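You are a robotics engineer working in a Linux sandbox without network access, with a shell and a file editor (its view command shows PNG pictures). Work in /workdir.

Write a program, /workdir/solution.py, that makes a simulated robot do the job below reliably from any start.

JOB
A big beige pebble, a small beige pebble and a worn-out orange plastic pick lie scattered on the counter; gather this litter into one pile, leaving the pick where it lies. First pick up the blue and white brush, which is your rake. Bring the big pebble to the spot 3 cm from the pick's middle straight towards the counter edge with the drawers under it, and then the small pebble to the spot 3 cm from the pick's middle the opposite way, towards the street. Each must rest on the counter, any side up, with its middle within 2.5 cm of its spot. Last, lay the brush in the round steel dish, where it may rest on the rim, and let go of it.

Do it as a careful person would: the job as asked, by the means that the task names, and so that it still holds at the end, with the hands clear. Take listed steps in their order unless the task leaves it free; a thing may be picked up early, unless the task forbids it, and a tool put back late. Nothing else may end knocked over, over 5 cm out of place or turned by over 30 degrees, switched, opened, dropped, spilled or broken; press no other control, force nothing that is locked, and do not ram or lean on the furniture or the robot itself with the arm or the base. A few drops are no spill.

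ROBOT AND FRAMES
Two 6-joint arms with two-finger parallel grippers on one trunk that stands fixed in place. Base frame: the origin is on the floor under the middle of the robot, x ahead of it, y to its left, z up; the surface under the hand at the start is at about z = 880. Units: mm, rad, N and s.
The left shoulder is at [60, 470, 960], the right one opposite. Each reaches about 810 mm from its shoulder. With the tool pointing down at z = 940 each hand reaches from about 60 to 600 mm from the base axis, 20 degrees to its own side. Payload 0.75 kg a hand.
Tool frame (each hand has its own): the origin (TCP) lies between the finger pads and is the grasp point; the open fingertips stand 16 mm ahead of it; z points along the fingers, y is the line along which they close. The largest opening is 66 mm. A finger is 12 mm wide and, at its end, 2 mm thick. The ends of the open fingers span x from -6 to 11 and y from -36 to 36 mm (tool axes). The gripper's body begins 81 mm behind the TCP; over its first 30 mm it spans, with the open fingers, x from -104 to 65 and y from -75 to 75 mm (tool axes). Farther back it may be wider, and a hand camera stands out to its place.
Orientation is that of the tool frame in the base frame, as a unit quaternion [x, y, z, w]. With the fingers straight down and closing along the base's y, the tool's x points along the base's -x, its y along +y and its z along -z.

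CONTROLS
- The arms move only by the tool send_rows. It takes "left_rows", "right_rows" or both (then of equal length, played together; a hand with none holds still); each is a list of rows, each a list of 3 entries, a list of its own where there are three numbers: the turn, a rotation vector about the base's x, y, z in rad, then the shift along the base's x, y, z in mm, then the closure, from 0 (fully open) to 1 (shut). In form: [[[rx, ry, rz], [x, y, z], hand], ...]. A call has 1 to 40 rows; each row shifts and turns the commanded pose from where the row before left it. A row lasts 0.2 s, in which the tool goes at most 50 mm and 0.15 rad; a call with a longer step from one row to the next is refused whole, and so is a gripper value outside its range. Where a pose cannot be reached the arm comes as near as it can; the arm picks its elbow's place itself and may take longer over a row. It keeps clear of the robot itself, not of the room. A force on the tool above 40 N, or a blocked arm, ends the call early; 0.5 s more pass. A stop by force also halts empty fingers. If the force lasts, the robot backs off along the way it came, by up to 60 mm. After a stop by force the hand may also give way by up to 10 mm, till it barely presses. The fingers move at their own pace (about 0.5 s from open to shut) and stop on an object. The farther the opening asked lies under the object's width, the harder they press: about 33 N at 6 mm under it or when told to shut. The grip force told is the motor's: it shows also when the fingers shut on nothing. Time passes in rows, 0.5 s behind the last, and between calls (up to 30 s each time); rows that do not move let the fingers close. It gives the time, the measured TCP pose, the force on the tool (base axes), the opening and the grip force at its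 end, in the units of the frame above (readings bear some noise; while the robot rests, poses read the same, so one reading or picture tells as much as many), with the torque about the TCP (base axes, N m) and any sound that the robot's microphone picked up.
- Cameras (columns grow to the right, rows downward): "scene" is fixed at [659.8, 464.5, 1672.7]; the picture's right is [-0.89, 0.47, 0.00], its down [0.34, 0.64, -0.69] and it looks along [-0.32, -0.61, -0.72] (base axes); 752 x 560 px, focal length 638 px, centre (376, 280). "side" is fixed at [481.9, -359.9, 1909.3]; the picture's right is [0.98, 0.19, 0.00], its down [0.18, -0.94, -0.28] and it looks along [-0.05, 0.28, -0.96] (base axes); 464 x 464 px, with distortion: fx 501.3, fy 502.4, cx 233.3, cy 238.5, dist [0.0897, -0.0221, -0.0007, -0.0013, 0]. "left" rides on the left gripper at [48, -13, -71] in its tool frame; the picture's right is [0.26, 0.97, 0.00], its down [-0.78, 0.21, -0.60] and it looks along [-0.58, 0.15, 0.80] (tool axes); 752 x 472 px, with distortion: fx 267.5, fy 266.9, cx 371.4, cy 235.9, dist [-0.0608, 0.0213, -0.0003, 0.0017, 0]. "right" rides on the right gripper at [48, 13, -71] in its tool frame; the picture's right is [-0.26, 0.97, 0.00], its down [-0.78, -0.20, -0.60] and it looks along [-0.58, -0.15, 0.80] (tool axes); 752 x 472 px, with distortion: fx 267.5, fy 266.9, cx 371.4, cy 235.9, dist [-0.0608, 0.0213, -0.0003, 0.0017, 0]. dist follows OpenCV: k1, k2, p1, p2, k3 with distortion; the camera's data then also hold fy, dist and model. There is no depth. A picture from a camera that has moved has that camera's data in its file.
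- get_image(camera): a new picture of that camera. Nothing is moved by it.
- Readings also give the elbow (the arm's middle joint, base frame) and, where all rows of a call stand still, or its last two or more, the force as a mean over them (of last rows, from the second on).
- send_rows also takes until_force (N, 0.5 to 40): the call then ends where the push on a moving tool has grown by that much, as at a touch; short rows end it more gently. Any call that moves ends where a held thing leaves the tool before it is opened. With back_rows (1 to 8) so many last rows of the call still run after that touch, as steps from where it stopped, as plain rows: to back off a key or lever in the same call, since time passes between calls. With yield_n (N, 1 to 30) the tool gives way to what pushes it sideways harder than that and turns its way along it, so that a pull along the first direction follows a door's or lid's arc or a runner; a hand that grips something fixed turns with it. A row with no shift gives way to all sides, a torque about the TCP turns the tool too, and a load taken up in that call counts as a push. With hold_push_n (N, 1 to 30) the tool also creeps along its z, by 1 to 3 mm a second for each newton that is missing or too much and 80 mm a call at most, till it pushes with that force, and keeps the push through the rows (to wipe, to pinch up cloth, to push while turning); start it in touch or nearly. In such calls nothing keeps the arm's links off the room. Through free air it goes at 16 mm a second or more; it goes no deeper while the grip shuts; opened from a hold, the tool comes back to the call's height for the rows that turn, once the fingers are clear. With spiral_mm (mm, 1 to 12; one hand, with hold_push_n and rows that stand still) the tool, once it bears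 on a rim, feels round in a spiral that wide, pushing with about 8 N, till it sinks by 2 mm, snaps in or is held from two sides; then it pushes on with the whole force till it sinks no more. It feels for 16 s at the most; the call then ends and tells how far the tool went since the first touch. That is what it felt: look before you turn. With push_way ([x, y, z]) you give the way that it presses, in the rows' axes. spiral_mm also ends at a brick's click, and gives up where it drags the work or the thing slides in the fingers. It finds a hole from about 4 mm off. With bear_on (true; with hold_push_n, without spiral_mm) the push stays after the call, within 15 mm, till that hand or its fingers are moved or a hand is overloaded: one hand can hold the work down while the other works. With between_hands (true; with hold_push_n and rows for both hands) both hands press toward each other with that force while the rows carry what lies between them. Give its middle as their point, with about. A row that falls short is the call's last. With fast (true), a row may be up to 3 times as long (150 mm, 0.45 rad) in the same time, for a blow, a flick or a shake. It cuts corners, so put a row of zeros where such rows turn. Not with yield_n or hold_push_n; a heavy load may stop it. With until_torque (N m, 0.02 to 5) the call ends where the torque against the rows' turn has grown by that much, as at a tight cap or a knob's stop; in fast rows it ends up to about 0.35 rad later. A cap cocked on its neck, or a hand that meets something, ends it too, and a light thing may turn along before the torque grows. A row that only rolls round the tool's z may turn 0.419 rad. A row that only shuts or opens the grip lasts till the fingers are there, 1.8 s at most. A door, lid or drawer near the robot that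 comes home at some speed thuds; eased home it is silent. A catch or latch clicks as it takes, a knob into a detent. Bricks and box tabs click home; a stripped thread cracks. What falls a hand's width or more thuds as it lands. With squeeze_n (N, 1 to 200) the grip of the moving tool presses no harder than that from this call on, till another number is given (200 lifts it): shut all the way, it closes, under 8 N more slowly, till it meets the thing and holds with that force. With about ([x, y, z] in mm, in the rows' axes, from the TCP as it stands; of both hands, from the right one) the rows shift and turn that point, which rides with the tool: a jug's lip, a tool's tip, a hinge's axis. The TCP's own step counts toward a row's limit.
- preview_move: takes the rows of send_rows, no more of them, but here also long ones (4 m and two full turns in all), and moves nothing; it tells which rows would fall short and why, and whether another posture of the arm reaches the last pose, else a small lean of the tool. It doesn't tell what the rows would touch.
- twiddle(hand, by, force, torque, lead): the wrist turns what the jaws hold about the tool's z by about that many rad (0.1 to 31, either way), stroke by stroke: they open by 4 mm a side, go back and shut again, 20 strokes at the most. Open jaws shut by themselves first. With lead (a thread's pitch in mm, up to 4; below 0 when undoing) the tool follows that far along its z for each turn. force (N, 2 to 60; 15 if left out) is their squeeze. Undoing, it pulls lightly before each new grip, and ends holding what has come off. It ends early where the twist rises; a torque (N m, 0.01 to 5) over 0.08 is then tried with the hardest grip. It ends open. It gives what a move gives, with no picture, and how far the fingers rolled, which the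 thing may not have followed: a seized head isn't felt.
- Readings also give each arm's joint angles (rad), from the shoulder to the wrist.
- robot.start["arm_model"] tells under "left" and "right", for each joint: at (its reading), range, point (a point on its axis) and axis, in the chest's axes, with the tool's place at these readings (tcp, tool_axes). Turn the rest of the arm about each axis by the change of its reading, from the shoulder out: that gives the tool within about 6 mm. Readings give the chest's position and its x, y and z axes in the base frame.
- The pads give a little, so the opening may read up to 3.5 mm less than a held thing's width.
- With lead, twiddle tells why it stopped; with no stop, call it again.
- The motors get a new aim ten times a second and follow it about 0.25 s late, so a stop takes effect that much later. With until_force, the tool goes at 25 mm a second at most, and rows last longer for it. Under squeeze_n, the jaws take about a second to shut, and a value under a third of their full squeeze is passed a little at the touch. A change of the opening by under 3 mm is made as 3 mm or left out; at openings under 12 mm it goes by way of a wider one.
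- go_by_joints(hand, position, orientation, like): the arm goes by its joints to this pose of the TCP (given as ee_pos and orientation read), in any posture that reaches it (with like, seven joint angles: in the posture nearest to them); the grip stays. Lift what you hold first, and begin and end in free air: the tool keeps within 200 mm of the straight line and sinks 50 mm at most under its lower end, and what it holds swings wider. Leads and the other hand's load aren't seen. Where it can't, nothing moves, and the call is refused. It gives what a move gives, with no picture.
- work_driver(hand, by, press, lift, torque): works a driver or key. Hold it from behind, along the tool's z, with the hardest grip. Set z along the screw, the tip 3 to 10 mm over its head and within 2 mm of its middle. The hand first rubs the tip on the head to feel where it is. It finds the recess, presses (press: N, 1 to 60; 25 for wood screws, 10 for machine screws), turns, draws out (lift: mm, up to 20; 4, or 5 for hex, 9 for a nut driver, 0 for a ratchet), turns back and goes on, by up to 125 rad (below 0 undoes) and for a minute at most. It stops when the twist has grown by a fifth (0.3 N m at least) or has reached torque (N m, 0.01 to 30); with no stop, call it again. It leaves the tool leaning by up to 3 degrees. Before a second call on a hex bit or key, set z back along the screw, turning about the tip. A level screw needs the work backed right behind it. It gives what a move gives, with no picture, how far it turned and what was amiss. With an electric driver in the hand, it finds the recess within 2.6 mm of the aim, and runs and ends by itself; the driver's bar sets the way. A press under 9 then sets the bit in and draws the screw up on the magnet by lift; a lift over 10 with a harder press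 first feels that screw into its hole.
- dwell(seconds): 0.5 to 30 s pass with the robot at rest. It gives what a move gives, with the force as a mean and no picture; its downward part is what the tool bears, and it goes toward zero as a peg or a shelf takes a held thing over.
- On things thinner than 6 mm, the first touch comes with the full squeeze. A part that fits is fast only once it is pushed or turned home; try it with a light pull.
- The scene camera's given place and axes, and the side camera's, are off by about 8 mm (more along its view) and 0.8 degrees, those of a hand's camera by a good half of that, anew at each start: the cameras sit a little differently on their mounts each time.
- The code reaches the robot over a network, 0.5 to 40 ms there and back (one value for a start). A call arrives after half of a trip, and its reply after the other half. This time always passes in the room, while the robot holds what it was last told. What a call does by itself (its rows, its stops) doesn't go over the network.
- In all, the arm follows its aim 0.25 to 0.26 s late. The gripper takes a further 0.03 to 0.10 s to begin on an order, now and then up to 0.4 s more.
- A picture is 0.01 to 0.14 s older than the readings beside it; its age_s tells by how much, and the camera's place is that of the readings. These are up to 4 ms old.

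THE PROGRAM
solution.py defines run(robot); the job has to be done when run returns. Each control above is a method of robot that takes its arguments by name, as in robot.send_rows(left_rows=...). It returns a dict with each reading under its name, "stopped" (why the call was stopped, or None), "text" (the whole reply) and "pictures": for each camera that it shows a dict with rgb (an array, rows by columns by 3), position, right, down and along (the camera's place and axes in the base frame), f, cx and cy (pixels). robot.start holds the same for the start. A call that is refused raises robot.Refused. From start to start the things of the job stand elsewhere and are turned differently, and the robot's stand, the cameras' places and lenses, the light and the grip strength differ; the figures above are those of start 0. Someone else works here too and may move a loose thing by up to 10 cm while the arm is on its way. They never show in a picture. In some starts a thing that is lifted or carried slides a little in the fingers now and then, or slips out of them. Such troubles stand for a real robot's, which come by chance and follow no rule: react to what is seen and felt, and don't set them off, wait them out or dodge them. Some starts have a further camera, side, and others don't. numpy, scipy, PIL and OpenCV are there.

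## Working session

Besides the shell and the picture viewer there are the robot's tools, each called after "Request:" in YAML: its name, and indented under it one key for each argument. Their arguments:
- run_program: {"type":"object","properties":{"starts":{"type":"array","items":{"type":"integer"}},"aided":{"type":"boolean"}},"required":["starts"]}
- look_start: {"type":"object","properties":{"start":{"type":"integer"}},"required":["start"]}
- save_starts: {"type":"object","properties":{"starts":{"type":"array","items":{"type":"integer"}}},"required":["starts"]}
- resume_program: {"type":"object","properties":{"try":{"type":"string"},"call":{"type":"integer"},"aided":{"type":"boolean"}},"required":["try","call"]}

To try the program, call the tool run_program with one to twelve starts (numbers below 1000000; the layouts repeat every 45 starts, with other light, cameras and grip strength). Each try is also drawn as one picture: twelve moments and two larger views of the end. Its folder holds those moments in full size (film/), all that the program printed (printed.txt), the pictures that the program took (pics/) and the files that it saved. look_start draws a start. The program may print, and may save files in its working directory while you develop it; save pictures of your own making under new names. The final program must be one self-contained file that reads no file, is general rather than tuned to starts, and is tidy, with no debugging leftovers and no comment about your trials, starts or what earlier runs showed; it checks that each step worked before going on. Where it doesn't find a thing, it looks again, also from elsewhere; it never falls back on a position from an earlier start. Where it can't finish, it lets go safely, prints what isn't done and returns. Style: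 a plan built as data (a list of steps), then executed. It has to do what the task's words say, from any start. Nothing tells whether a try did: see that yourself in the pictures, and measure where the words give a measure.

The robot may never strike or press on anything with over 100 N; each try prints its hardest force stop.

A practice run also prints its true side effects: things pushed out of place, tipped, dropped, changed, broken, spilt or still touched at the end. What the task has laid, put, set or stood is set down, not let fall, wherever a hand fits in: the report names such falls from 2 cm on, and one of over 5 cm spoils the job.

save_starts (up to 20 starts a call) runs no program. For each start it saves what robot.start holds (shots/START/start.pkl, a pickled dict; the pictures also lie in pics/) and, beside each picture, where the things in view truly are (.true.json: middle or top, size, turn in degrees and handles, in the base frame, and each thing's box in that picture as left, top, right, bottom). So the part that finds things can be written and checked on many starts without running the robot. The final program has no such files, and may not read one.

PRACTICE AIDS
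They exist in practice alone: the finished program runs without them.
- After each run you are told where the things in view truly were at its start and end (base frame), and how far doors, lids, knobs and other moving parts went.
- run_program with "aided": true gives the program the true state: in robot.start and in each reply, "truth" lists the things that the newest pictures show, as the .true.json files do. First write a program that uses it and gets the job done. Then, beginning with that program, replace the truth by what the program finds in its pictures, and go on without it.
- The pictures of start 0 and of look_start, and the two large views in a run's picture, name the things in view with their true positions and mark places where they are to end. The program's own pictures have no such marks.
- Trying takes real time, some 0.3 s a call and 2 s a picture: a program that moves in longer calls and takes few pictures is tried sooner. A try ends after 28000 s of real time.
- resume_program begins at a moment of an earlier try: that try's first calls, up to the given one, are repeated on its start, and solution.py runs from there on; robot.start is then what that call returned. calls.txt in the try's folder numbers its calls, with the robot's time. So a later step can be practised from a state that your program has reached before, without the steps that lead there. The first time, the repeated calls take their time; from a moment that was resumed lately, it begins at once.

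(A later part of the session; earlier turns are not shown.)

```bash
cd /workdir; cat src/a_base.py src/b_see.py
```

```text
"""Rake two pebbles to either side of a pick with a brush, then lay the brush in a dish.

The right hand does the work and its camera does the looking. A few first pictures
calibrate the arm against the counter; from then on every stroke is planned from a new
picture. Lengths are in mm and angles in rad, in the calibrated base frame. A tool pose
is a pair (place, axes), and most functions also take stacks of poses.
"""
from itertools import combinations, cycle

import cv2
import numpy as np
from scipy import ndimage
from scipy.optimize import least_squares
from scipy.signal import fftconvolve
from scipy.sparse.csgraph import dijkstra
from scipy.spatial.transform import Rotation

TOP = 880.0                  # height of the counter
UP = np.array([0.0, 0.0, 1.0])
FINGERS_DOWN = np.diag([-1.0, 1.0, -1.0])

# The brush's frame: origin under its tail, x towards the head, z along the bristles.
BRUSH_LENGTH = 190.0
BLUE_ENDS = np.array([[24.5, 0.0, 9.3], [96.5, 0.0, 7.6]])   # on top of the blue grip
GRIP_AT = 42.0               # where the fingers take it
LEANS = (0.48, 0.6)          # of the fingers towards its head, for a near and for a far dish
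RAKE_AT = 172.0              # where the side of its head meets a pebble

# In the tool frame: the pads' hold, and the corner of a leaning finger that is lowest.
PAD = np.array([4.0, 0.0, 11.5])
FINGERTIP = np.array([10.0, 0.0, 16.0])

DISH_RADIUS, DISH_HEIGHT = 73.0, 42.0
RADIUS = {"big": 10.5, "small": 8.5, "pick": 14.0, "dish": DISH_RADIUS + 2}
HEIGHT = {"big": 12.0, "small": 10.0, "pick": 1.5, "dish": DISH_HEIGHT}
SPOT = {"big": -30.0, "small": 30.0}                         # from the pick, away from the edge
PILE = ("big", "small", "pick")


class Trouble(Exception):
    """A step cannot be done."""


class Setback(Trouble):
    """A step has gone wrong and is worth another try."""


# ------------------------------------------------------------------------------ geometry

def turn(axis, angle):
    """Rotation matrices about the x, y or z axis (0, 1 or 2)."""
    angle = np.asarray(angle, float)
    i, j = (axis + 1) % 3, (axis + 2) % 3
    m = np.zeros(angle.shape + (3, 3))
    m[..., axis, axis] = 1
    m[..., i, i] = m[..., j, j] = np.cos(angle)
    m[..., j, i], m[..., i, j] = np.sin(angle), -np.sin(angle)
    return m


def spin(vector):
    return Rotation.from_rotvec(vector).as_matrix()


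def apply(matrix, vector):
    return (matrix @ np.asarray(vector, float)[..., None])[..., 0]


def carried(pose, points):
    """Where points that ride with a pose are; the points make the last axis but one."""
    return pose[0][..., None, :] + points @ pose[1].mT


def compose(outer, inner):
    return outer[0] + apply(outer[1], inner[0]), outer[1] @ inner[1]


def inverse(pose):
    return -apply(pose[1].mT, pose[0]), pose[1].mT


def posed(axes, point, place):
    """The pose with these axes that has its own point at a place."""
    return place - apply(axes, point), axes


def raised(pose, by):
    return pose[0] + by * UP, pose[1]


def one_of(poses, index):
    return poses[0][index], poses[1][index]


def norm(v):
    return np.linalg.norm(v, axis=-1)


def unit(v):
    return v / np.maximum(norm(v), 1e-9)[..., None]


def way(angle):
    return np.stack([np.cos(angle), np.sin(angle)], -1)


def bearing(v):
    return np.arctan2(v[..., 1], v[..., 0])


def wrap(angle):
    return (angle + np.pi) % (2 * np.pi) - np.pi


def at_height(xy, z):
    xy = np.asarray(xy, float)
    return np.concatenate([xy, np.broadcast_to(z, xy.shape[:-1])[..., None]], -1)


def sloped(heading, roll, slope):
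    """Axes whose x goes along the heading and down the slope."""
    return turn(2, heading) @ turn(0, roll) @ turn(1, slope)


def aimed(heading, roll, lean):
    """Tool axes: fingers down and leaning towards the heading, where the camera looks."""
    return sloped(heading, roll, -np.asarray(lean)) @ FINGERS_DOWN


def shortfall(value, wanted):
    """A cost that is 0 where a value is as large as wanted and 1 where it is 0."""
    return np.maximum(1 - value / wanted, 0) ** 2


def likeness(a, b, scale):
    return np.exp(-(norm(a - b) / scale) ** 2)


def grid(*ranges):
    return [a.ravel() for a in np.meshgrid(*ranges, indexing="ij")]


# ---------------------------------------------------------------------------- kinematics

class Arm:
    """The right arm's geometry, with the errors that calibration finds in it."""

    JOINTS = [0, 1, 3, 4, 5, 6]
    LINK_TO_TOOL = np.array([[0.0, 0, 1], [0, 1, 0], [-1, 0, 0]])
    # Likely size of each error: five joint zeros, the stand's tilt and height, and the
    # turn and shift of the camera on its mount.
    ERROR_SIZE = np.array([0.015, 0.015, 0.06, 0.05, 0.03, 0.005, 0.005, 4.0,
                           0.005, 0.005, 0.005, 5.0, 5.0, 5.0])

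    def __init__(self, start):
        model, chest = start["arm_model"]["right"], np.array(start["chest position"])
        self.shoulder, elbow, wrist = np.array(model["point"])[[1, 3, 5]] + chest
        tcp, axes = model["tcp"] + chest, np.array(model["tool_axes"]).T
        upper = elbow - self.shoulder
        self.lengths = norm(upper), norm(wrist - elbow), norm(tcp - wrist)
        self.crook = np.arctan2(upper[:2] @ way(model["at"][0]), upper[2]) - model["at"][1]
        self.limits = np.array(model["range"])[self.JOINTS]
        camera = start["pictures"]["right"]
        self.stated_mount = axes.T @ (camera["position"] - tcp), axes.T @ camera_axes(camera)
        self.set_errors(np.zeros(len(self.ERROR_SIZE)))

    def set_errors(self, errors):
        """Take over errors in the order of ERROR_SIZE."""
        self.errors = errors
        self.zeros = np.r_[0.0, errors[:5]]
        self.tilt, self.rise = spin(np.r_[errors[5:7], 0.0]), errors[7] * UP
        self.mount = self.stated_mount[0] + errors[11:], spin(errors[8:11]) @ self.stated_mount[1]

    def elbow(self, q):
        upper_arm = turn(2, q[..., 0]) @ turn(1, q[..., 1] + self.crook)
        return self.shoulder + self.lengths[0] * upper_arm[..., 2]

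    def stated_pose(self, q):
        """The tool pose that the robot reports at these joint angles."""
        forearm = turn(2, q[..., 0]) @ turn(1, q[..., 1] + q[..., 2] - np.pi / 2)
        link = forearm @ turn(0, q[..., 3]) @ turn(1, q[..., 4]) @ turn(0, q[..., 5])
        place = self.elbow(q) + self.lengths[1] * forearm[..., 0] + self.lengths[2] * link[..., 0]
        return place, link @ self.LINK_TO_TOOL

    def stated_joints(self, pose):
        """The inverse of stated_pose, with the elbow up and the wrist bent down."""
        upper, fore, hand = self.lengths
        wrist = pose[0] - hand * pose[1][..., 2] - self.shoulder
        span = np.clip(norm(wrist), 20, upper + fore - 0.01)
        inner = np.arccos((upper ** 2 + span ** 2 - fore ** 2) / (2 * upper * span))
        bend = np.pi - np.arccos((upper ** 2 + fore ** 2 - span ** 2) / (2 * upper * fore))
        waist = bearing(wrist)
        shoulder = np.arctan2(norm(wrist[..., :2]), wrist[..., 2]) - inner - self.crook
        elbow = bend + self.crook
        forearm = turn(2, waist) @ turn(1, shoulder + elbow - np.pi / 2)
        m = forearm.mT @ pose[1] @ self.LINK_TO_TOOL.T
        return np.stack([waist, shoulder, elbow, np.arctan2(m[..., 1, 0], -m[..., 2, 0]),
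                         np.arccos(np.clip(m[..., 0, 0], -1, 1)),
                         np.arctan2(m[..., 0, 1], m[..., 0, 2])], -1)

    def pose(self, q):
        """The tool's true pose at these joint readings."""
        place, axes = self.stated_pose(q + self.zeros)
        return apply(self.tilt, place - self.shoulder) + self.shoulder + self.rise, self.tilt @ axes

    def joints(self, pose):
        place = apply(self.tilt.T, pose[0] - self.shoulder - self.rise) + self.shoulder
        return self.stated_joints((place, self.tilt.T @ pose[1])) - self.zeros

    def camera(self, pose):
        return compose(pose, self.mount)

    def joints_of_picture(self, picture):
        """The joint readings that go with a picture of the hand's camera."""
        axes = camera_axes(picture) @ self.stated_mount[1].T
        return self.stated_joints((picture["position"] - axes @ self.stated_mount[0], axes))

    def slack(self, q):
        """How far (rad) the joints are from a limit, a stretched arm or a straight wrist."""
        low = np.maximum(self.limits[:, 0] + 0.04, [-1.2, -1.2, 0.5, -1.7, 0.25, -9])
        high = np.minimum(self.limits[:, 1] - 0.04, [1.9, 9, 2.75, 1.7, 9, 9])
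        return np.minimum(q - low, high - q).min(-1)

    def lead(self, q, going):
        """How far the joints' commands must lie from q to hold it against weight and friction."""
        elbow = self.lengths[0] * np.sin(q[..., 1] + self.crook)
        fore = self.lengths[1] * np.sin(q[..., 1] + q[..., 2])
        hand = 100 * np.cos(q[..., 1] + q[..., 2] - np.pi / 2 + q[..., 4])
        loads = (19 * elbow + 12 * fore + 7 * hand) / 1000, (12 * fore + 7 * hand) / 1000
        lead = going * np.array([0.0022, 0.0066, 0.009, 0.0023, 0.004, 0.003])
        lead[..., 1] += 0.0019 * going[..., 1] * np.abs(loads[0]) - 0.0032 * loads[0]
        lead[..., 2] -= 0.002 * loads[1]
        return lead


def camera_axes(picture):
    return np.array([picture["right"], picture["down"], picture["along"]], float).T


# -------------------------------------------------------------------------------- seeing

class Shot:
    """A picture of the hand's camera, with the joint readings and the camera's pose that go with it."""

    def __init__(self, picture, arm):
        self.rgb = picture["rgb"]
        self.focal = np.array([picture["f"], picture.get("fy", picture["f"])])
        self.centre = np.array([picture["cx"], picture["cy"]])
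        self.lens = picture.get("dist", np.zeros(5))
        self.joints = arm.joints_of_picture(picture)
        self.pose = arm.camera(arm.pose(self.joints))

    def local(self, points):
        return (points - self.pose[0]) @ self.pose[1]

    def pixels(self, local):
        """The pixels of points given in the camera's axes; far outside if behind it."""
        x, y = np.moveaxis(np.clip(local[..., :2] / np.maximum(local[..., 2:], 1e-3), -3, 3), -1, 0)
        k1, k2, p1, p2, k3 = self.lens
        r2 = x * x + y * y
        gain = 1 + r2 * (k1 + r2 * (k2 + r2 * k3))
        uv = np.stack([x * gain + 2 * p1 * x * y + p2 * (r2 + 2 * x * x),
                       y * gain + p1 * (r2 + 2 * y * y) + 2 * p2 * x * y], -1)
        return np.where(((local[..., 2] > 5) & (r2 < 3.6))[..., None], uv * self.focal + self.centre, -1e4)


def above_fingers(local):
    """Whether points in the hand camera's axes show in the part of its picture that no finger hides."""
    x, y, z = np.moveaxis(local, -1, 0)
    return y < 0.2 * np.abs(x) - 0.28 * z


def behind_brush(local):
    """Whether points in the hand camera's axes may be hidden by a brush in the fingers."""
    return np.abs(local[..., 0] + 0.11 * local[..., 2]) < 0.33 * local[..., 2]


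def tints(rgb):
    """Brightness, yellowness and redness."""
    r, g, b = np.moveaxis(rgb.astype(np.float32), -1, 0)
    light = (r + g + b) / 3
    return light, ((r + g) / 2 - b) / (light + 15), (r - g) / (light + 15)


def blur(image, sigma):
    return cv2.GaussianBlur(image, (0, 0), sigma)


def without_lines(mask):
    """A mask less all that is under 5 cells wide."""
    disk = cv2.getStructuringElement(cv2.MORPH_ELLIPSE, (5, 5))
    return cv2.morphologyEx(mask.astype(np.uint8), cv2.MORPH_OPEN, disk) > 0


class Overhead:
    """A shot redrawn as seen from above on a level plane, 1 mm to the cell, x down the rows."""

    PLACES = np.moveaxis(np.mgrid[140.0:860, -680.0:380], 0, -1)

    def __init__(self, shot, height):
        self.shot, self.height = shot, height
        local = shot.local(at_height(self.PLACES, height)).astype(np.float32)
        u, v = np.moveaxis(shot.pixels(local).astype(np.float32), -1, 0)
        rows, columns = shot.rgb.shape[:2]
        self.steep = (shot.pose[0][2] - height) / norm(local)
        self.seen = (u > 1) & (u < columns - 2) & (v > 1) & (v < rows - 2) & (self.steep > 0.25)
        self.light, self.yellow, self.red = tints(cv2.remap(shot.rgb, u, v, cv2.INTER_LINEAR))
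        self.white = np.percentile(self.light[self.seen], 75) if self.seen.any() else 255.0
        self.lit = self.seen & (self.light > 0.45 * self.white)
        self.finger = ~self.lit & ~above_fingers(local)

    def points(self, cells):
        return at_height(self.PLACES[0, 0] + cells, self.height)

    def against_counter(self, tint):
        """A tint less that of the bare counter nearby."""
        if not self.lit.any():
            return np.zeros_like(tint)
        bare = self.lit & (self.yellow < np.percentile(self.yellow[self.lit], 70) + 0.1)
        small = cv2.resize(tint, None, fx=0.25, fy=0.25, interpolation=cv2.INTER_AREA)
        known = cv2.resize(bare.astype(np.float32), small.shape[::-1], interpolation=cv2.INTER_AREA) > 0.99
        nearest = ndimage.distance_transform_edt(~known, return_distances=False, return_indices=True)
        levels = np.clip(small[tuple(nearest)] * 250 + 100, 0, 255).round().astype(np.uint8)
        counter = (cv2.medianBlur(levels, 17).astype(np.float32) - 100) / 250
        excess = tint - cv2.resize(counter, tint.shape[::-1])
        return blur(np.where(self.light > 0.14 * self.white, excess, 0), 0.8)

    def patches(self, strength, least, areas):
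        """Patches that stand out, cut at half their strength: (window, mask, its cells)."""
        labels = ndimage.label(without_lines((strength > least) & self.seen))[0]
        for label, box in enumerate(ndimage.find_objects(labels), 1):
            window = tuple(slice(max(0, s.start - 10), s.stop + 10) for s in box)
            core = labels[window] == label
            if not areas[0] / 2 < core.sum() < areas[1] * 2:
                continue
            half = np.percentile(strength[window][core], 70) / 2
            parts = ndimage.label(without_lines((strength[window] > half) & self.seen[window]))[0]
            mask = ndimage.binary_fill_holes(parts == 1 + np.bincount(parts[core], minlength=2)[1:].argmax())
            if areas[0] < mask.sum() < areas[1]:
                yield window, mask, np.argwhere(mask) + [window[0].start, window[1].start]

    def is_whole(self, window, mask):
        """Whether neither a finger nor the picture's border cuts into a patch."""
        away = ndimage.distance_transform_edt(~mask)
        hidden = without_lines(self.finger[window] & (away > 1))
        return (hidden & (away < 4)).sum() < 8 and self.seen[window][away < 3].all()

    def is_bare(self, cell, heading):
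        """Whether plain counter shows where the neck and head of a brush with this heading would be."""
        along, across = np.mgrid[68:125:2, -12:13:3]
        cells = cell + along[..., None] * way(heading) + across[..., None] * way(heading + np.pi / 2)
        light = ndimage.map_coordinates(self.light * self.seen, np.moveaxis(cells, -1, 0), order=1)
        rows = np.log(light[light.min(1) > 0.3 * self.white])
        return len(rows) > 4 and np.median(np.abs(np.diff(rows, 2)).max(1)) < 0.06


class Sighting:
    """A thing or a stretch of line in a shot, kept as rays so that it can be placed anew.

    The size is a pebble's area, or the length of the brush's blue grip.
    """

    def __init__(self, kind, shot, points, height, whole=True, size=0.0, heading=0.0):
        self.kind, self.shot, self.rays, self.height = kind, shot, unit(shot.local(points)), height
        self.whole, self.size, self.heading = whole, size, heading

    @property
    def xy(self):
        place, axes = self.shot.pose
        rays = self.rays @ axes.T
        return place[:2] + rays[..., :2] * (self.height - place[2]) / rays[..., 2:]


def see_things(shot, height=TOP + 4.5):
    """The pick, the pebbles and the brush, where they lie on the bare counter."""
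    view = Overhead(shot, height)
    yellow, red = view.against_counter(view.yellow), view.against_counter(view.red)
    return [*see_litter(view, yellow, red), *see_brush(view, yellow, red)]


def see_litter(view, yellow, red):
    """The pick is an orange patch and a pebble a beige one, each with plain counter around it."""
    for kind, strength, least in (("pick", red, 0.2), ("pebble", yellow * (blur(red, 1.5) < 0.21), 0.09)):
        for window, mask, cells in view.patches(strength, least, (110, 1100)):
            away = ndimage.distance_transform_edt(~mask)
            ring = (away > 2.5) & (away < 7) & view.lit[window]
            across, along = np.sqrt(np.linalg.eigvalsh(np.cov(cells.T)))
            if ring.sum() < 100 or along > 2.7 * across:
                continue
            beige, orange = np.median(yellow[window][mask]), np.median(red[window][mask])
            stain = np.percentile(np.abs(yellow[window][ring]), 70)
            steep, middle = view.steep[tuple(cells[len(cells) // 2])], view.points(cells.mean(0))
            size = len(cells) / (1 + 0.75 * np.sqrt(1 - steep ** 2) / steep)
            whole = view.is_whole(window, mask) and steep > 0.42
            if kind == "pick":
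                if orange > 0.28 and beige > 0.3 and stain < 0.12 and 200 < len(cells) < 520:
                    yield Sighting(kind, view.shot, middle, TOP + 1, whole)
            elif 0.12 < beige < 0.35 and 0.2 < orange / beige < 0.75 and stain < 0.065 and 100 < size < 400:
                yield Sighting(kind, view.shot, middle, view.height, whole, size)


def see_brush(view, yellow, red):
    """The brush's grip is a long blue patch that tapers towards the head, with bare counter behind it."""
    for window, mask, cells in view.patches(-yellow, 0.2, (450, 2200)):
        middle = cells.mean(0)
        spread, axes = np.linalg.eigh(np.cov(cells.T))
        along, heading = (cells - middle) @ axes[:, 1], bearing(axes[:, 1])
        if 45 < np.ptp(along) < 95 and spread[0] < 40 and np.median(red[window][mask]) > -0.5:
            taper = (along ** 3).mean() / 700
            ahead = taper + view.is_bare(middle, heading + np.pi) - view.is_bare(middle, heading)
            whole = np.ptp(along) > 62 and view.is_whole(window, mask)
            yield Sighting("brush", view.shot, view.points(middle), view.height + 2, whole,
                           np.ptp(along), heading + np.pi * (ahead < 0))


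def circle_fit(view, radius, faint, visible=True):
    """How well a circle around each cell follows edges that are not faint, and how much of it shows."""
    x, y = np.mgrid[-80:81, -80:81]
    ring = np.exp(-((np.hypot(x, y) - radius) / 2.5) ** 2)
    ring /= ring.sum()
    usable = (cv2.erode(view.seen.astype(np.uint8), np.ones((9, 9))) > 0) & visible
    slope_x, slope_y = np.gradient(blur(np.log(view.light + 20), 1.2))
    slope = (slope_x + 1j * slope_y) * usable
    edges = slope ** 2 / (np.abs(slope) ** 2 + faint ** 2)
    fit = fftconvolve(edges, ring * np.exp(-2j * np.arctan2(y, x)), "same").real
    return fit, fftconvolve(usable, ring, "same")


def see_dish(shot):
    """The middle of the dish, from the circles of its rim and its floor, or None."""
    fit = (circle_fit(Overhead(shot, TOP + DISH_HEIGHT), DISH_RADIUS, 0.015)[0]
           + 0.5 * circle_fit(Overhead(shot, TOP + 2), DISH_RADIUS - 5, 0.015)[0])
    return Overhead.PLACES.reshape(-1, 2)[fit.argmax()] if fit.max() > 0.45 else None


def dish_is_below(shot, middle):
    """Whether the arcs of rim that show on both sides of the held brush put the dish at this place."""
    view = Overhead(shot, TOP + DISH_HEIGHT)
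    x, y, z = np.moveaxis(shot.local(at_height(view.PLACES, view.height)), -1, 0)
    visible = (y < 0.2 * np.abs(x) - 0.22 * z) & (np.abs(x - 0.55 * y - 0.16 * z) > 0.17 * z)
    fit, share = circle_fit(view, DISH_RADIUS + 1, 0.03, visible)
    fit, off = fit / np.maximum(share, 0.2), norm(view.PLACES - middle)
    return fit[off < 12].max() >= max(fit[off < 110].max(), 0.33)


def see_blue_end(shot, mount, expected, angles):
    """The ray, in the tool frame, to one end of the held brush's blue grip, or None.

    The end is the sharpest change from blue to white along the top of the brush. It is
    sought at a run of angles from where it is expected, which begins on the blue side.
    """
    x, y, z = expected - mount[0]
    reach, pitch = np.hypot(x, z), np.arctan2(z, -x) + angles
    across = np.linspace(-3.5, 1.5, 11)
    rounded = pitch[:, None] + 0.07 * across ** 2 / reach
    strip = np.stack(np.broadcast_arrays(-np.cos(rounded), (y + across) / reach, np.sin(rounded)), -1)
    u, v = np.moveaxis(shot.pixels(reach * strip @ mount[1]).astype(np.float32), -1, 0)
    colours = ndimage.gaussian_filter1d(cv2.remap(shot.rgb, u, v, cv2.INTER_LINEAR).mean(1), 3, axis=0)
    red, _, blue = colours.T
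    end = 12 + np.argmax(np.gradient(red - 0.5 * blue)[12:-12])
    blueness = (blue - red) / (blue + red + 20)
    if blueness[end - 12] < blueness[end + 12] + 0.02 or red[end + 12] < 1.1 * red[end - 12]:
        return None
    return np.array([-np.cos(pitch[end]), 0.0, np.sin(pitch[end])])


def see_lines(shot):
    """The counter's front edge (dark to light) and the seam behind it (a thin dark line)."""
    view = Overhead(shot, TOP)
    light = cv2.GaussianBlur(view.light, (0, 0), sigmaX=2, sigmaY=0.8) + 1
    before, behind = np.roll(light, 6, 0), np.roll(light, -6, 0)
    usable = (cv2.erode(view.seen.astype(np.uint8), np.ones((15, 7))) > 0) & (view.steep > 0.35)
    usable &= np.roll(view.lit, -6, 0)
    step = (np.roll(light, -1, 0) - np.roll(light, 1, 0)) / behind * (before < 0.6 * behind)
    groove = (np.minimum(before, behind) - light) / np.maximum(before, behind) * np.roll(view.lit, 6, 0)
    found = []
    for kind, strength in (("edge", step), ("seam", groove)):
        peaks = (strength > 0.09) & (strength == ndimage.maximum_filter1d(strength, 9, 0)) & usable
        ends = straight_run(np.argwhere(peaks[:, ::3]) * [1.0, 3.0])
        if ends is not None:
            found.append(Sighting(kind, shot, view.points(ends), TOP))
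    return found


def straight_run(cells):
    """The ends of the longest straight run of cells that goes roughly along y, or None."""
    if len(cells) < 40:
        return None
    x, y = cells.T
    slopes = np.arange(-0.2, 0.2, 0.004)
    votes = [np.convolve(np.bincount((x - s * y + 300).astype(int), minlength=1400), np.ones(3), "same")
             for s in slopes]
    best, offset = np.unravel_index(np.argmax(votes), np.shape(votes))
    line = slopes[best], offset - 299.5
    for tolerance in (3.0, 1.5):
        on = np.abs(np.polyval(line, y) - x) < tolerance
        if on.sum() < 40:
            return None
        line = np.polyfit(y[on], x[on], 1)
    ends = np.percentile(y[on], [8, 92])
    return np.c_[np.polyval(line, ends), ends]


def gather(sightings, radius):
    """Sightings grouped by place, the largest group first."""
    groups, left = [], list(sightings)
    while left:
        places = np.array([s.xy for s in left])
        near = norm(places[:, None] - places) < radius
        near = near[near.sum(1).argmax()]
        groups.append([s for s, n in zip(left, near) if n])
        left = [s for s, n in zip(left, near) if not n]
    return groups


def agreeing(sightings, radius):
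    """The groups in which two or more sightings of a whole thing agree on its place."""
    return [group for group in gather([s for s in sightings if s.whole], radius) if len(group) > 1]


def middle_of(group):
    return np.median([s.xy for s in group], axis=0)


def size_of(group):
    return np.median([s.size for s in group])


def find_lines(sightings):
    """The sightings of the edge and of the seam that most shots agree on, and their x."""
    chosen, offsets, nearest = [], [], 0.0
    for kind, span in (("edge", (150, 360)), ("seam", (200, 330))):
        lines = [s for s in sightings if s.kind == kind and span[0] < s.xy[:, 0].mean() - nearest < span[1]]
        x = np.array([s.xy[:, 0].mean() for s in lines])
        nearest = np.median(x) if lines else 0.0
        chosen += [s for s, at in zip(lines, x) if abs(at - nearest) < 50]
        offsets.append(nearest)
    if sum(s.kind == "edge" for s in chosen) < 2:
        raise Setback("the counter's edge is not to be seen")
    return chosen, offsets


def calibrate(arm, shots, sightings):
    """Fit the arm's errors so that all shots agree on the things and lines on the counter.

    Returns the edge as (its x at y = 0, its slope) and the median misfit in pixels.
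    """
    q = np.array([shot.joints for shot in shots])
    count = len(arm.ERROR_SIZE)
    lines, offsets = find_lines(sightings)
    line_shot = np.array([shots.index(s.shot) for s in lines])
    line_kind = np.array([s.kind == "seam" for s in lines], int)
    line_rays = np.array([s.rays for s in lines])
    edge = np.r_[offsets, 0.0]

    def misfits(x):
        arm.set_errors(x[:count] * arm.ERROR_SIZE)
        place, axes = arm.camera(arm.pose(q))
        marks = at_height(x[count + 3:].reshape(-1, 2)[mark], heights)
        things = (unit(apply(axes[mark_shot].mT, marks - place[mark_shot])) - mark_rays)[:, :2]
        on_line = at_height(np.c_[x[count + line_kind], 0 * line_kind], TOP)
        normal = unit(np.cross([x[count + 2] / 1000, 1, 0], on_line - place[line_shot]))
        along = apply(line_rays, apply(axes[line_shot].mT, normal))
        return 300 * np.r_[things * weights[:, None], along]

    def softened(x):
        off = misfits(x)
        excess = (norm(off)[:, None] / scale) ** 2 + 1e-9
        return np.r_[np.ravel(off * np.sqrt(np.log1p(excess) / excess)), 0.4 * x[:count]]

    for radius, scale, kinds in ((90, 10.0, ("pick", "brush")), (20, 2.0, ("pick", "brush", "pebble")),
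                                 (8, 1.0, ("pick", "brush", "pebble"))):
        groups = [g for kind in kinds for g in agreeing([s for s in sightings if s.kind == kind], radius)]
        if not groups:
            raise Setback("nothing on the counter was seen twice")
        members = [s for g in groups for s in g]
        mark = np.repeat(np.arange(len(groups)), [len(g) for g in groups])
        mark_shot = np.array([shots.index(s.shot) for s in members])
        mark_rays, heights = np.array([s.rays for s in members]), np.array([s.height for s in members])
        weights = np.array([{"pick": 1.0, "pebble": 0.8, "brush": 0.3}[s.kind] for s in members])
        x = np.r_[arm.errors / arm.ERROR_SIZE, edge, np.ravel([middle_of(g) for g in groups])]
        x = least_squares(softened, x, x_scale="jac", max_nfev=40).x
        misfit, edge = np.median(norm(misfits(x))), x[count:count + 3]
        for shot in shots:
            shot.pose = arm.camera(arm.pose(shot.joints))
    return (edge[0], edge[2] / 1000), misfit
```

```bash
cd /workdir; cat src/c_move.py src/e_job.py
```

```text
# -------------------------------------------------------------------------------- moving

class Hand:
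    """Moves the right hand through calibrated poses and keeps its latest readings."""

    def __init__(self, robot):
        self.robot, self.arm = robot, Arm(robot.start)
        self.closure = 0.0
        self.going = np.ones(6)
        self.note(robot.start)
        self.trail = self.q[None]

    def note(self, reply):
        axes = Rotation.from_quat(reply["right_orientation"]).as_matrix()
        self.q = self.arm.stated_joints((np.array(reply["right_ee_pos"]), axes))
        self.width, self.stopped = reply["right_width"], reply["stopped"]

    @property
    def pose(self):
        return self.arm.pose(self.q)

    def follow(self, path):
        """Go along joint angles, a row to each. A joint's slack is taken up before it turns back."""
        ways, going, farthest = [], self.going, self.q
        for q in path:
            going = np.where((q - farthest) * going < -0.0008, -going, going)
            farthest = np.where((q - farthest) * going > 0, q, farthest)
            ways.append(going)
        path = np.vstack([self.q, self.q, path])
        place, axes = self.arm.stated_pose(path + self.arm.lead(path, np.array([self.going, *ways, going])))
        turns = Rotation.from_matrix(axes[1:] @ axes[:-1].mT).as_rotvec()
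        rows = []
        for rotation, shift in zip(turns, np.diff(place, axis=0)):
            parts = int(max(norm(rotation) / 0.14, norm(shift) / 48)) + 1
            rows += [[list(rotation / parts), list(shift / parts), self.closure]] * parts
        self.going, self.trail = going, path[1:]
        for first in range(0, len(rows), 40):
            self.note(self.robot.send_rows(right_rows=rows[first:first + 40]))
            if self.stopped:
                break

    def retrace(self):
        """Go a few rows back along the way on which the arm was stopped."""
        reached = max(norm(self.trail - self.q).argmin(), 1)
        self.follow(self.trail[:reached][::-1][:3])

    def straight(self, pose, step=25.0):
        """Go straight to a pose, so many mm to the row."""
        place, axes = self.pose
        rotation = Rotation.from_matrix(pose[1] @ axes.T).as_rotvec()
        count = int(max(norm(pose[0] - place), 300 * norm(rotation)) / step) + 1
        part = np.arange(1, count + 1)[:, None] / count
        self.follow(self.arm.joints((place + part * (pose[0] - place), spin(part * rotation) @ axes)))

    def shift(self, by, step=25.0):
        self.straight((self.pose[0] + by, self.pose[1]), step)

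    def grip(self, closure, ease=0.0):
        """Open or shut the fingers, after easing the arm's aim upwards by so many mm."""
        rows = [[[0.0] * 3, list(ease * UP), self.closure]] + [[[0.0] * 3, [0.0] * 3, closure]] * 2
        self.closure = closure
        self.note(self.robot.send_rows(right_rows=rows))

    def look(self):
        return Shot(self.robot.get_image(camera="right")["pictures"]["right"], self.arm)


# ------------------------------------------------------------------------------- the job

class Job:
    """The steps of the job. Each looks for itself whether it has worked."""

    # Places (depth, y) whose views cover the open counter, and those where the dish may stand.
    ROUND = [(110, -380), (110, -190), (110, 0), (110, 150), (200, 120), (200, -30), (200, -200), (170, -360)]
    BACK_ROW = [(360, -220), (360, -220), (360, -80), (360, -360)]
    KIND = {"big": "pebble", "small": "pebble", "pick": "pick", "brush": "brush"}
    AFAR = (290, 350, 420)
    OPEN, AJAR, NARROW, LOOSE, SHUT = 0.0, 0.3, 0.5, 0.72, 1.0

    def __init__(self, robot):
        self.robot, self.hand = robot, Hand(robot)
        self.arm = self.hand.arm
        self.planner = Planner(self.arm)
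        self.places = self.planner.places
        self.shots, self.sightings = [], []
        self.home = self.hand.q
        self.brush_heading = 0.0
        self.doubted_dish = np.zeros(2)

    # -- moving and looking

    def check(self):
        if self.planner.grip and self.hand.width < 5:
            self.let_go()
            raise Setback("the brush has slipped out of the fingers")
        if self.hand.stopped:
            self.planner.stops.append(self.hand.q)
            self.hand.retrace()
            raise Setback("the arm has met resistance")

    def let_go(self):
        """Note that the brush is out of the hand, and where to look for it."""
        self.places["brush"] = carried(compose(self.hand.pose, self.planner.grip.pose), BLUE_ENDS).mean(0)[:2]
        self.planner.grip = None

    def travel(self, pose):
        self.hand.follow(self.planner.way_between(self.hand.q, self.arm.joints(pose)))
        self.check()

    def go(self, pose, step):
        self.hand.straight(pose, step)
        self.check()

    def look(self):
        """Take a picture, and note in it how the brush now sits in the fingers."""
        shot = self.hand.look()
        if self.planner.grip:
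            self.planner.grip.update(shot)
        return shot

    def view(self, target, **wishes):
        self.travel(self.planner.view_of(self.hand.q, target, **wishes))
        return self.look()

    def on_counter(self, depth, y):
        return np.array([self.planner.edge[0] + depth, y])

    def plausible(self, sightings, kind):
        return [s for s in sightings if s.kind == kind and self.planner.is_open(s.xy)
                and not (self.planner.grip and behind_brush(s.rays))]

    def note(self, name, group):
        self.places[name] = middle_of(group)
        if name == "brush":
            self.brush_heading = bearing(np.mean([way(s.heading) for s in group], axis=0))

    def search_round(self, name):
        """Views for a thing: where it was, from near and from afar, then over the whole counter."""
        last = self.places[name]
        others = sorted((self.on_counter(*place) for place in self.ROUND), key=lambda xy: norm(xy - last))
        yield last, {}
        yield from cycle((place, {"ranges": self.AFAR}) for place in [last, last] + others)

    def find(self, *names):
        """Look until these things have been seen. One that has moved must be seen twice in its new place."""
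        kinds = dict.fromkeys(self.KIND[name] for name in names + PILE)
        rounds = {name: self.search_round(name) for name in self.KIND}
        wanted, seen, strays, leads, views = list(names), set(), [], [], []
        for attempt in range(24):
            missing = [name for name in wanted if name not in seen]
            if not missing:
                return
            leads = [lead for lead in leads if lead.kind in [self.KIND[name] for name in missing]]
            target, wishes = (leads.pop().xy, {}) if leads and attempt % 3 else next(rounds[missing[0]])
            shot = self.view(target, also=[self.places[name] for name in missing], unlike=views, **wishes)
            views.append(shot.joints)
            sightings = see_things(shot)
            for kind in kinds:
                owners = [name for name in self.KIND if self.KIND[name] == kind]
                for sighting in sorted(self.plausible(sightings, kind), key=lambda s: s.whole):
                    name = min(owners, key=lambda name: norm(self.places[name] - sighting.xy))
                    if norm(self.places[name] - sighting.xy) > 22:
                        leads.append(sighting)
                        if sighting.whole:
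                            strays.append(sighting)
                            wanted += owners
                    elif sighting.whole:
                        self.note(name, [sighting])
                        seen.add(name)
                lost = [name for name in owners if name not in seen]
                groups = agreeing([s for s in strays if s.kind == kind], 8)[:len(lost)]
                if len(groups) == len(lost):
                    for name, group in zip(lost, sorted(groups, key=size_of, reverse=True)):
                        self.note(name, group)
                        seen.add(name)
        raise Trouble("not to be found: " + ", ".join(sorted(set(wanted) - seen)))

    def find_dish(self):
        """Look until two views agree on the dish, or one agrees with where it was."""
        found, views = [self.places["dish"]] if "dish" in self.places else [], []
        for attempt in range(12):
            target = found[-1] if found and attempt % 4 < 3 else self.on_counter(*self.BACK_ROW[attempt % 4])
            shot = self.view(target, unlike=views, ranges=self.AFAR)
            views.append(shot.joints)
            middle = see_dish(shot)
            if middle is not None:
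                if any(norm(middle - earlier) < 7 for earlier in found):
                    self.places["dish"] = middle
                    return
                found.append(middle)
        raise Trouble("the dish is not to be found")

    def astray(self):
        """The pebbles that a new look does not find at their spots."""
        self.find(*PILE)
        return [name for name in SPOT if norm(self.places[name] - self.planner.spot(name)) > 20]

    def brush_in_dish(self):
        """Whether new looks find the brush lying in the dish, its middle inside the rim."""
        self.find_dish()
        views = []
        for _ in range(3):
            shot = self.view(self.places["brush"], unlike=views, ranges=self.AFAR)
            views.append(shot.joints)
            for sighting in see_things(shot, TOP + DISH_HEIGHT + 5):
                middle = sighting.xy + 30 * way(sighting.heading)
                if sighting.kind == "brush" and norm(middle - self.places["dish"]) < DISH_RADIUS - 4:
                    return True
        return False

    # -- the first look round

    def park_left_hand(self):
        shift = np.array([200.0, 520.0, 1100.0]) - self.robot.start["left_ee_pos"]
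        count = int(norm(shift) / 40) + 1
        reply = self.robot.send_rows(left_rows=[[[0.0] * 3, list(shift / count), self.OPEN]] * count)
        if reply["left_ee_pos"][1] < 350:
            raise Trouble("the left hand is stuck over the counter")

    def add_view(self, target, **wishes):
        shot = self.view(target, also=[self.on_counter(0, target[1])],
                         unlike=[shot.joints for shot in self.shots], **wishes)
        self.shots.append(shot)
        self.sightings += see_things(shot) + see_lines(shot)

    def recalibrate(self):
        self.planner.edge, misfit = calibrate(self.arm, self.shots, self.sightings)
        if misfit > 1.0:
            raise Setback("the views of the counter do not agree")

    def take_stock(self):
        """Note the things on which several views agree."""
        pebbles, picks, brushes = (agreeing(self.plausible(self.sightings, kind), 8)
                                   for kind in ("pebble", "pick", "brush"))
        # One pebble that was moved also makes two groups, but they follow each other in time.
        times = [[self.shots.index(s.shot) for s in group] for group in pebbles]
        pairs = [(pebbles[a], pebbles[b]) for a, b in combinations(range(len(pebbles)), 2)
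                 if times[a][0] <= times[b][-1] and times[b][0] <= times[a][-1]]
        if not (pairs and picks and brushes):
            raise Setback("not all things were seen on the counter")
        big, small = sorted(pairs[0], key=size_of, reverse=True)
        for name, group in (("big", big), ("small", small), ("pick", picks[0]), ("brush", brushes[0])):
            self.note(name, group)

    def survey(self):
        """Look over the counter from afar, then twice from near by at whatever has shown there."""
        for depth, y in self.ROUND:
            self.add_view(self.on_counter(depth, y), ranges=self.AFAR[:2])
        self.recalibrate()
        self.planner.headroom = 30.0
        leads = [middle_of(group) for kind, most in (("pebble", 3), ("pick", 1), ("brush", 1))
                 for group in gather(self.plausible(self.sightings, kind), 30)[:most]]
        for place in leads[::-1] + leads:
            self.add_view(place)
        self.recalibrate()
        self.take_stock()
        self.planner.headroom = 0.0

    # -- the brush

    def holds_well(self):
        grip = self.planner.grip
        return (grip.confirmed and grip.blind_looks < 4 and 20 < grip.at < 80 and abs(grip.roll) < 0.1
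                and self.planner.wanted_lean() - 0.13 < grip.lean < 0.76)

    def take_brush(self):
        """Have the brush well in hand; if it sits badly or has slid, lay it down and take it anew."""
        for _ in range(4):
            if not self.planner.grip:
                self.pick_up()
            if self.holds_well():
                return
            self.lay_aside()
        raise Trouble("the brush cannot be taken so that it serves as a rake")

    def come_over_brush(self):
        """Go over the brush until a look from there bears out the planned grasp, and return that."""
        for _ in range(3):
            place, heading = self.places["brush"], self.brush_heading
            pose = self.planner.grasp(place, heading)
            self.travel(raised(pose, 60))
            shot = self.look()
            lying, leaning = see_things(shot), [s for s in see_things(shot, TOP + 35) if s.size > 65]
            seen = [s for s in lying + leaning
                    if s.kind == "brush" and norm(s.xy - place) < 35 and abs(wrap(s.heading - heading)) < 0.5]
            if not seen:
                break
            if norm(seen[0].xy - place) < 6 and abs(wrap(seen[0].heading - heading)) < 0.12:
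                return pose
            self.note("brush", seen[:1])
        raise Setback("the brush is no longer under the hand")

    def pick_up(self):
        self.hand.grip(self.AJAR)
        self.find("brush")
        pose = self.come_over_brush()
        self.hand.closure = self.NARROW
        for height, step in ((18, 15), (6, 6), (-1.2, 3)):
            self.go(raised(pose, height), step)
        self.hand.grip(self.SHUT, ease=4.0)
        if not 7 < self.hand.width < 18:
            self.hand.grip(self.NARROW, ease=4.0)
            raise Setback("the fingers did not close on the brush")
        self.planner.grip = Grip(self.arm.mount, self.hand.pose, self.places["brush"])
        self.planner.grip.confirm(self.hand.look())
        self.go(raised(pose, 35), 10)

    def lay_down(self, pose, verify=None):
        """Lower the brush to where it rests, with looks on the way, let go of it and lift the hand."""
        brush = compose(pose, self.planner.grip.pose)
        self.travel(raised(pose, 55))
        for height in (16, 5):
            shot = self.look()
            if verify and not verify(shot):
                self.go(raised(pose, 55), 12)
                raise Setback("the place for the brush has changed")
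            pose = self.planner.grip.tool_for(brush)
            self.go(raised(pose, height), height - 1)
        self.go(pose, 3)
        self.let_go()
        self.hand.grip(self.LOOSE, ease=2.0)
        self.hand.grip(self.NARROW)
        self.hand.shift(55 * UP, 10)

    def lay_aside(self):
        self.lay_down(self.planner.resting_place(self.hand.q))

    def dish_has_stayed(self, shot):
        """Whether the dish shows below the brush, or was found here again after a look that missed it."""
        if norm(self.doubted_dish - self.places["dish"]) < 8 or dish_is_below(shot, self.places["dish"]):
            return True
        self.doubted_dish = self.places["dish"]
        return False

    def put_brush_in_dish(self):
        """Lay the brush in the dish, unless an earlier try has left it there."""
        loose_by_dish = not self.planner.grip and norm(self.places["brush"] - self.places["dish"]) < 160
        if loose_by_dish and self.brush_in_dish():
            return
        self.mend_pile()
        self.take_brush()
        self.find_dish()
        try:
            pose = self.planner.dish_place()
        except Trouble as trouble:
            self.lay_aside()
            raise Setback("the dish is out of reach with this hold on the brush") from trouble
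        self.lay_down(pose, self.dish_has_stayed)
        if not self.brush_in_dish():
            raise Setback("the brush does not lie in the dish")

    # -- the pebbles

    def rake(self, name):
        """Rake a pebble to its spot, stroke by stroke, with a look before each."""
        for count in range(30):
            self.take_brush()
            self.find(name, *[other for other in PILE if norm(self.places[other] - self.places[name]) < 190])
            if norm(self.places[name] - self.planner.spot(name)) < min(11 + 0.4 * count, 19):
                return
            axes, first, last, end = self.planner.next_stroke(name)
            self.sweep(axes, first, last)
            self.places[name] = end
        raise Trouble(f"the {name} pebble does not stay at its spot")

    def sweep(self, axes, first, last):
        """Bring the brush's head down at one place, move it along the counter to another and lift it."""
        def pose(along, height):
            return raised(self.planner.rake_poses(first + along * unit(last - first), axes), height)

        length = norm(last - first)
        self.travel(pose(0, 24))
        self.look()
        self.go(pose(0, 5), 8)
        self.go(pose(4, 1.5), 4)
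        self.go(pose(9, 0), 4)
        for along in np.linspace(9, length, 2 + int(length / 35))[1:]:
            self.go(pose(along, 0), 7)
        self.go(pose(length - 6, 4), 6)
        self.go(pose(length - 8, 26), 12)

    def mend_pile(self):
        """Rake again what has been moved since it was raked."""
        for _ in range(4):
            names = self.astray()
            if not names:
                return
            for name in names:
                self.rake(name)
        raise Trouble("the pebbles do not stay at their spots")

    def check_pile(self):
        names = self.astray()
        if names:
            raise Trouble(f"the {names[0]} pebble is no longer at its spot")

    # -- getting clear

    def get_clear(self):
        """Lift the hand, which opens unless it holds the brush."""
        if not self.planner.grip:
            self.hand.closure = self.AJAR
        self.hand.shift(np.clip(TOP + 70 - self.hand.pose[0][2], 10, 60) * UP, 10)

    def go_home(self):
        self.hand.closure = self.OPEN
        self.travel(self.arm.pose(self.home))

    def give_up(self):
        """Lay the brush down, if it is held, and leave the hand open and clear."""
        self.get_clear()
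        if self.planner.grip:
            self.lay_aside()


PLAN = [
    ("move the left hand aside", Job.park_left_hand, ()),
    ("find the litter and the brush", Job.survey, ()),
    ("find the dish", Job.find_dish, ()),
    ("pick up the brush", Job.take_brush, ()),
    ("rake the big pebble to its spot", Job.rake, ("big",)),
    ("rake the small pebble to its spot", Job.rake, ("small",)),
    ("lay the brush in the dish", Job.put_brush_in_dish, ()),
    ("see that the pile still holds", Job.check_pile, ()),
    ("draw the hand clear", Job.go_home, ()),
]


def carry_out(job, action, arguments=(), tries=10):
    """Do a step, and again after each setback."""
    for _ in range(tries - 1):
        try:
            return action(job, *arguments)
        except Setback as setback:
            print(f"Trying again: {setback}.")
            job.get_clear()
    return action(job, *arguments)


def wind_up(job, trouble, undone):
    """Tell what is left to do, and let go of the brush where it is safe."""
    print(f"Stopped: {trouble}. Not done: " + "; ".join(undone) + ".")
    try:
        carry_out(job, Job.give_up, tries=3)
    except (Trouble, job.robot.Refused) as further:
        print(f"The hand could not let go and get clear: {further}.")


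def run(robot):
    job = Job(robot)
    for done, (_, action, arguments) in enumerate(PLAN):
        try:
            carry_out(job, action, arguments)
        except (Trouble, robot.Refused) as trouble:
            wind_up(job, trouble, [step[0] for step in PLAN[done:]])
            return
    print("Both pebbles lie by the pick and the brush lies in the dish.")
```

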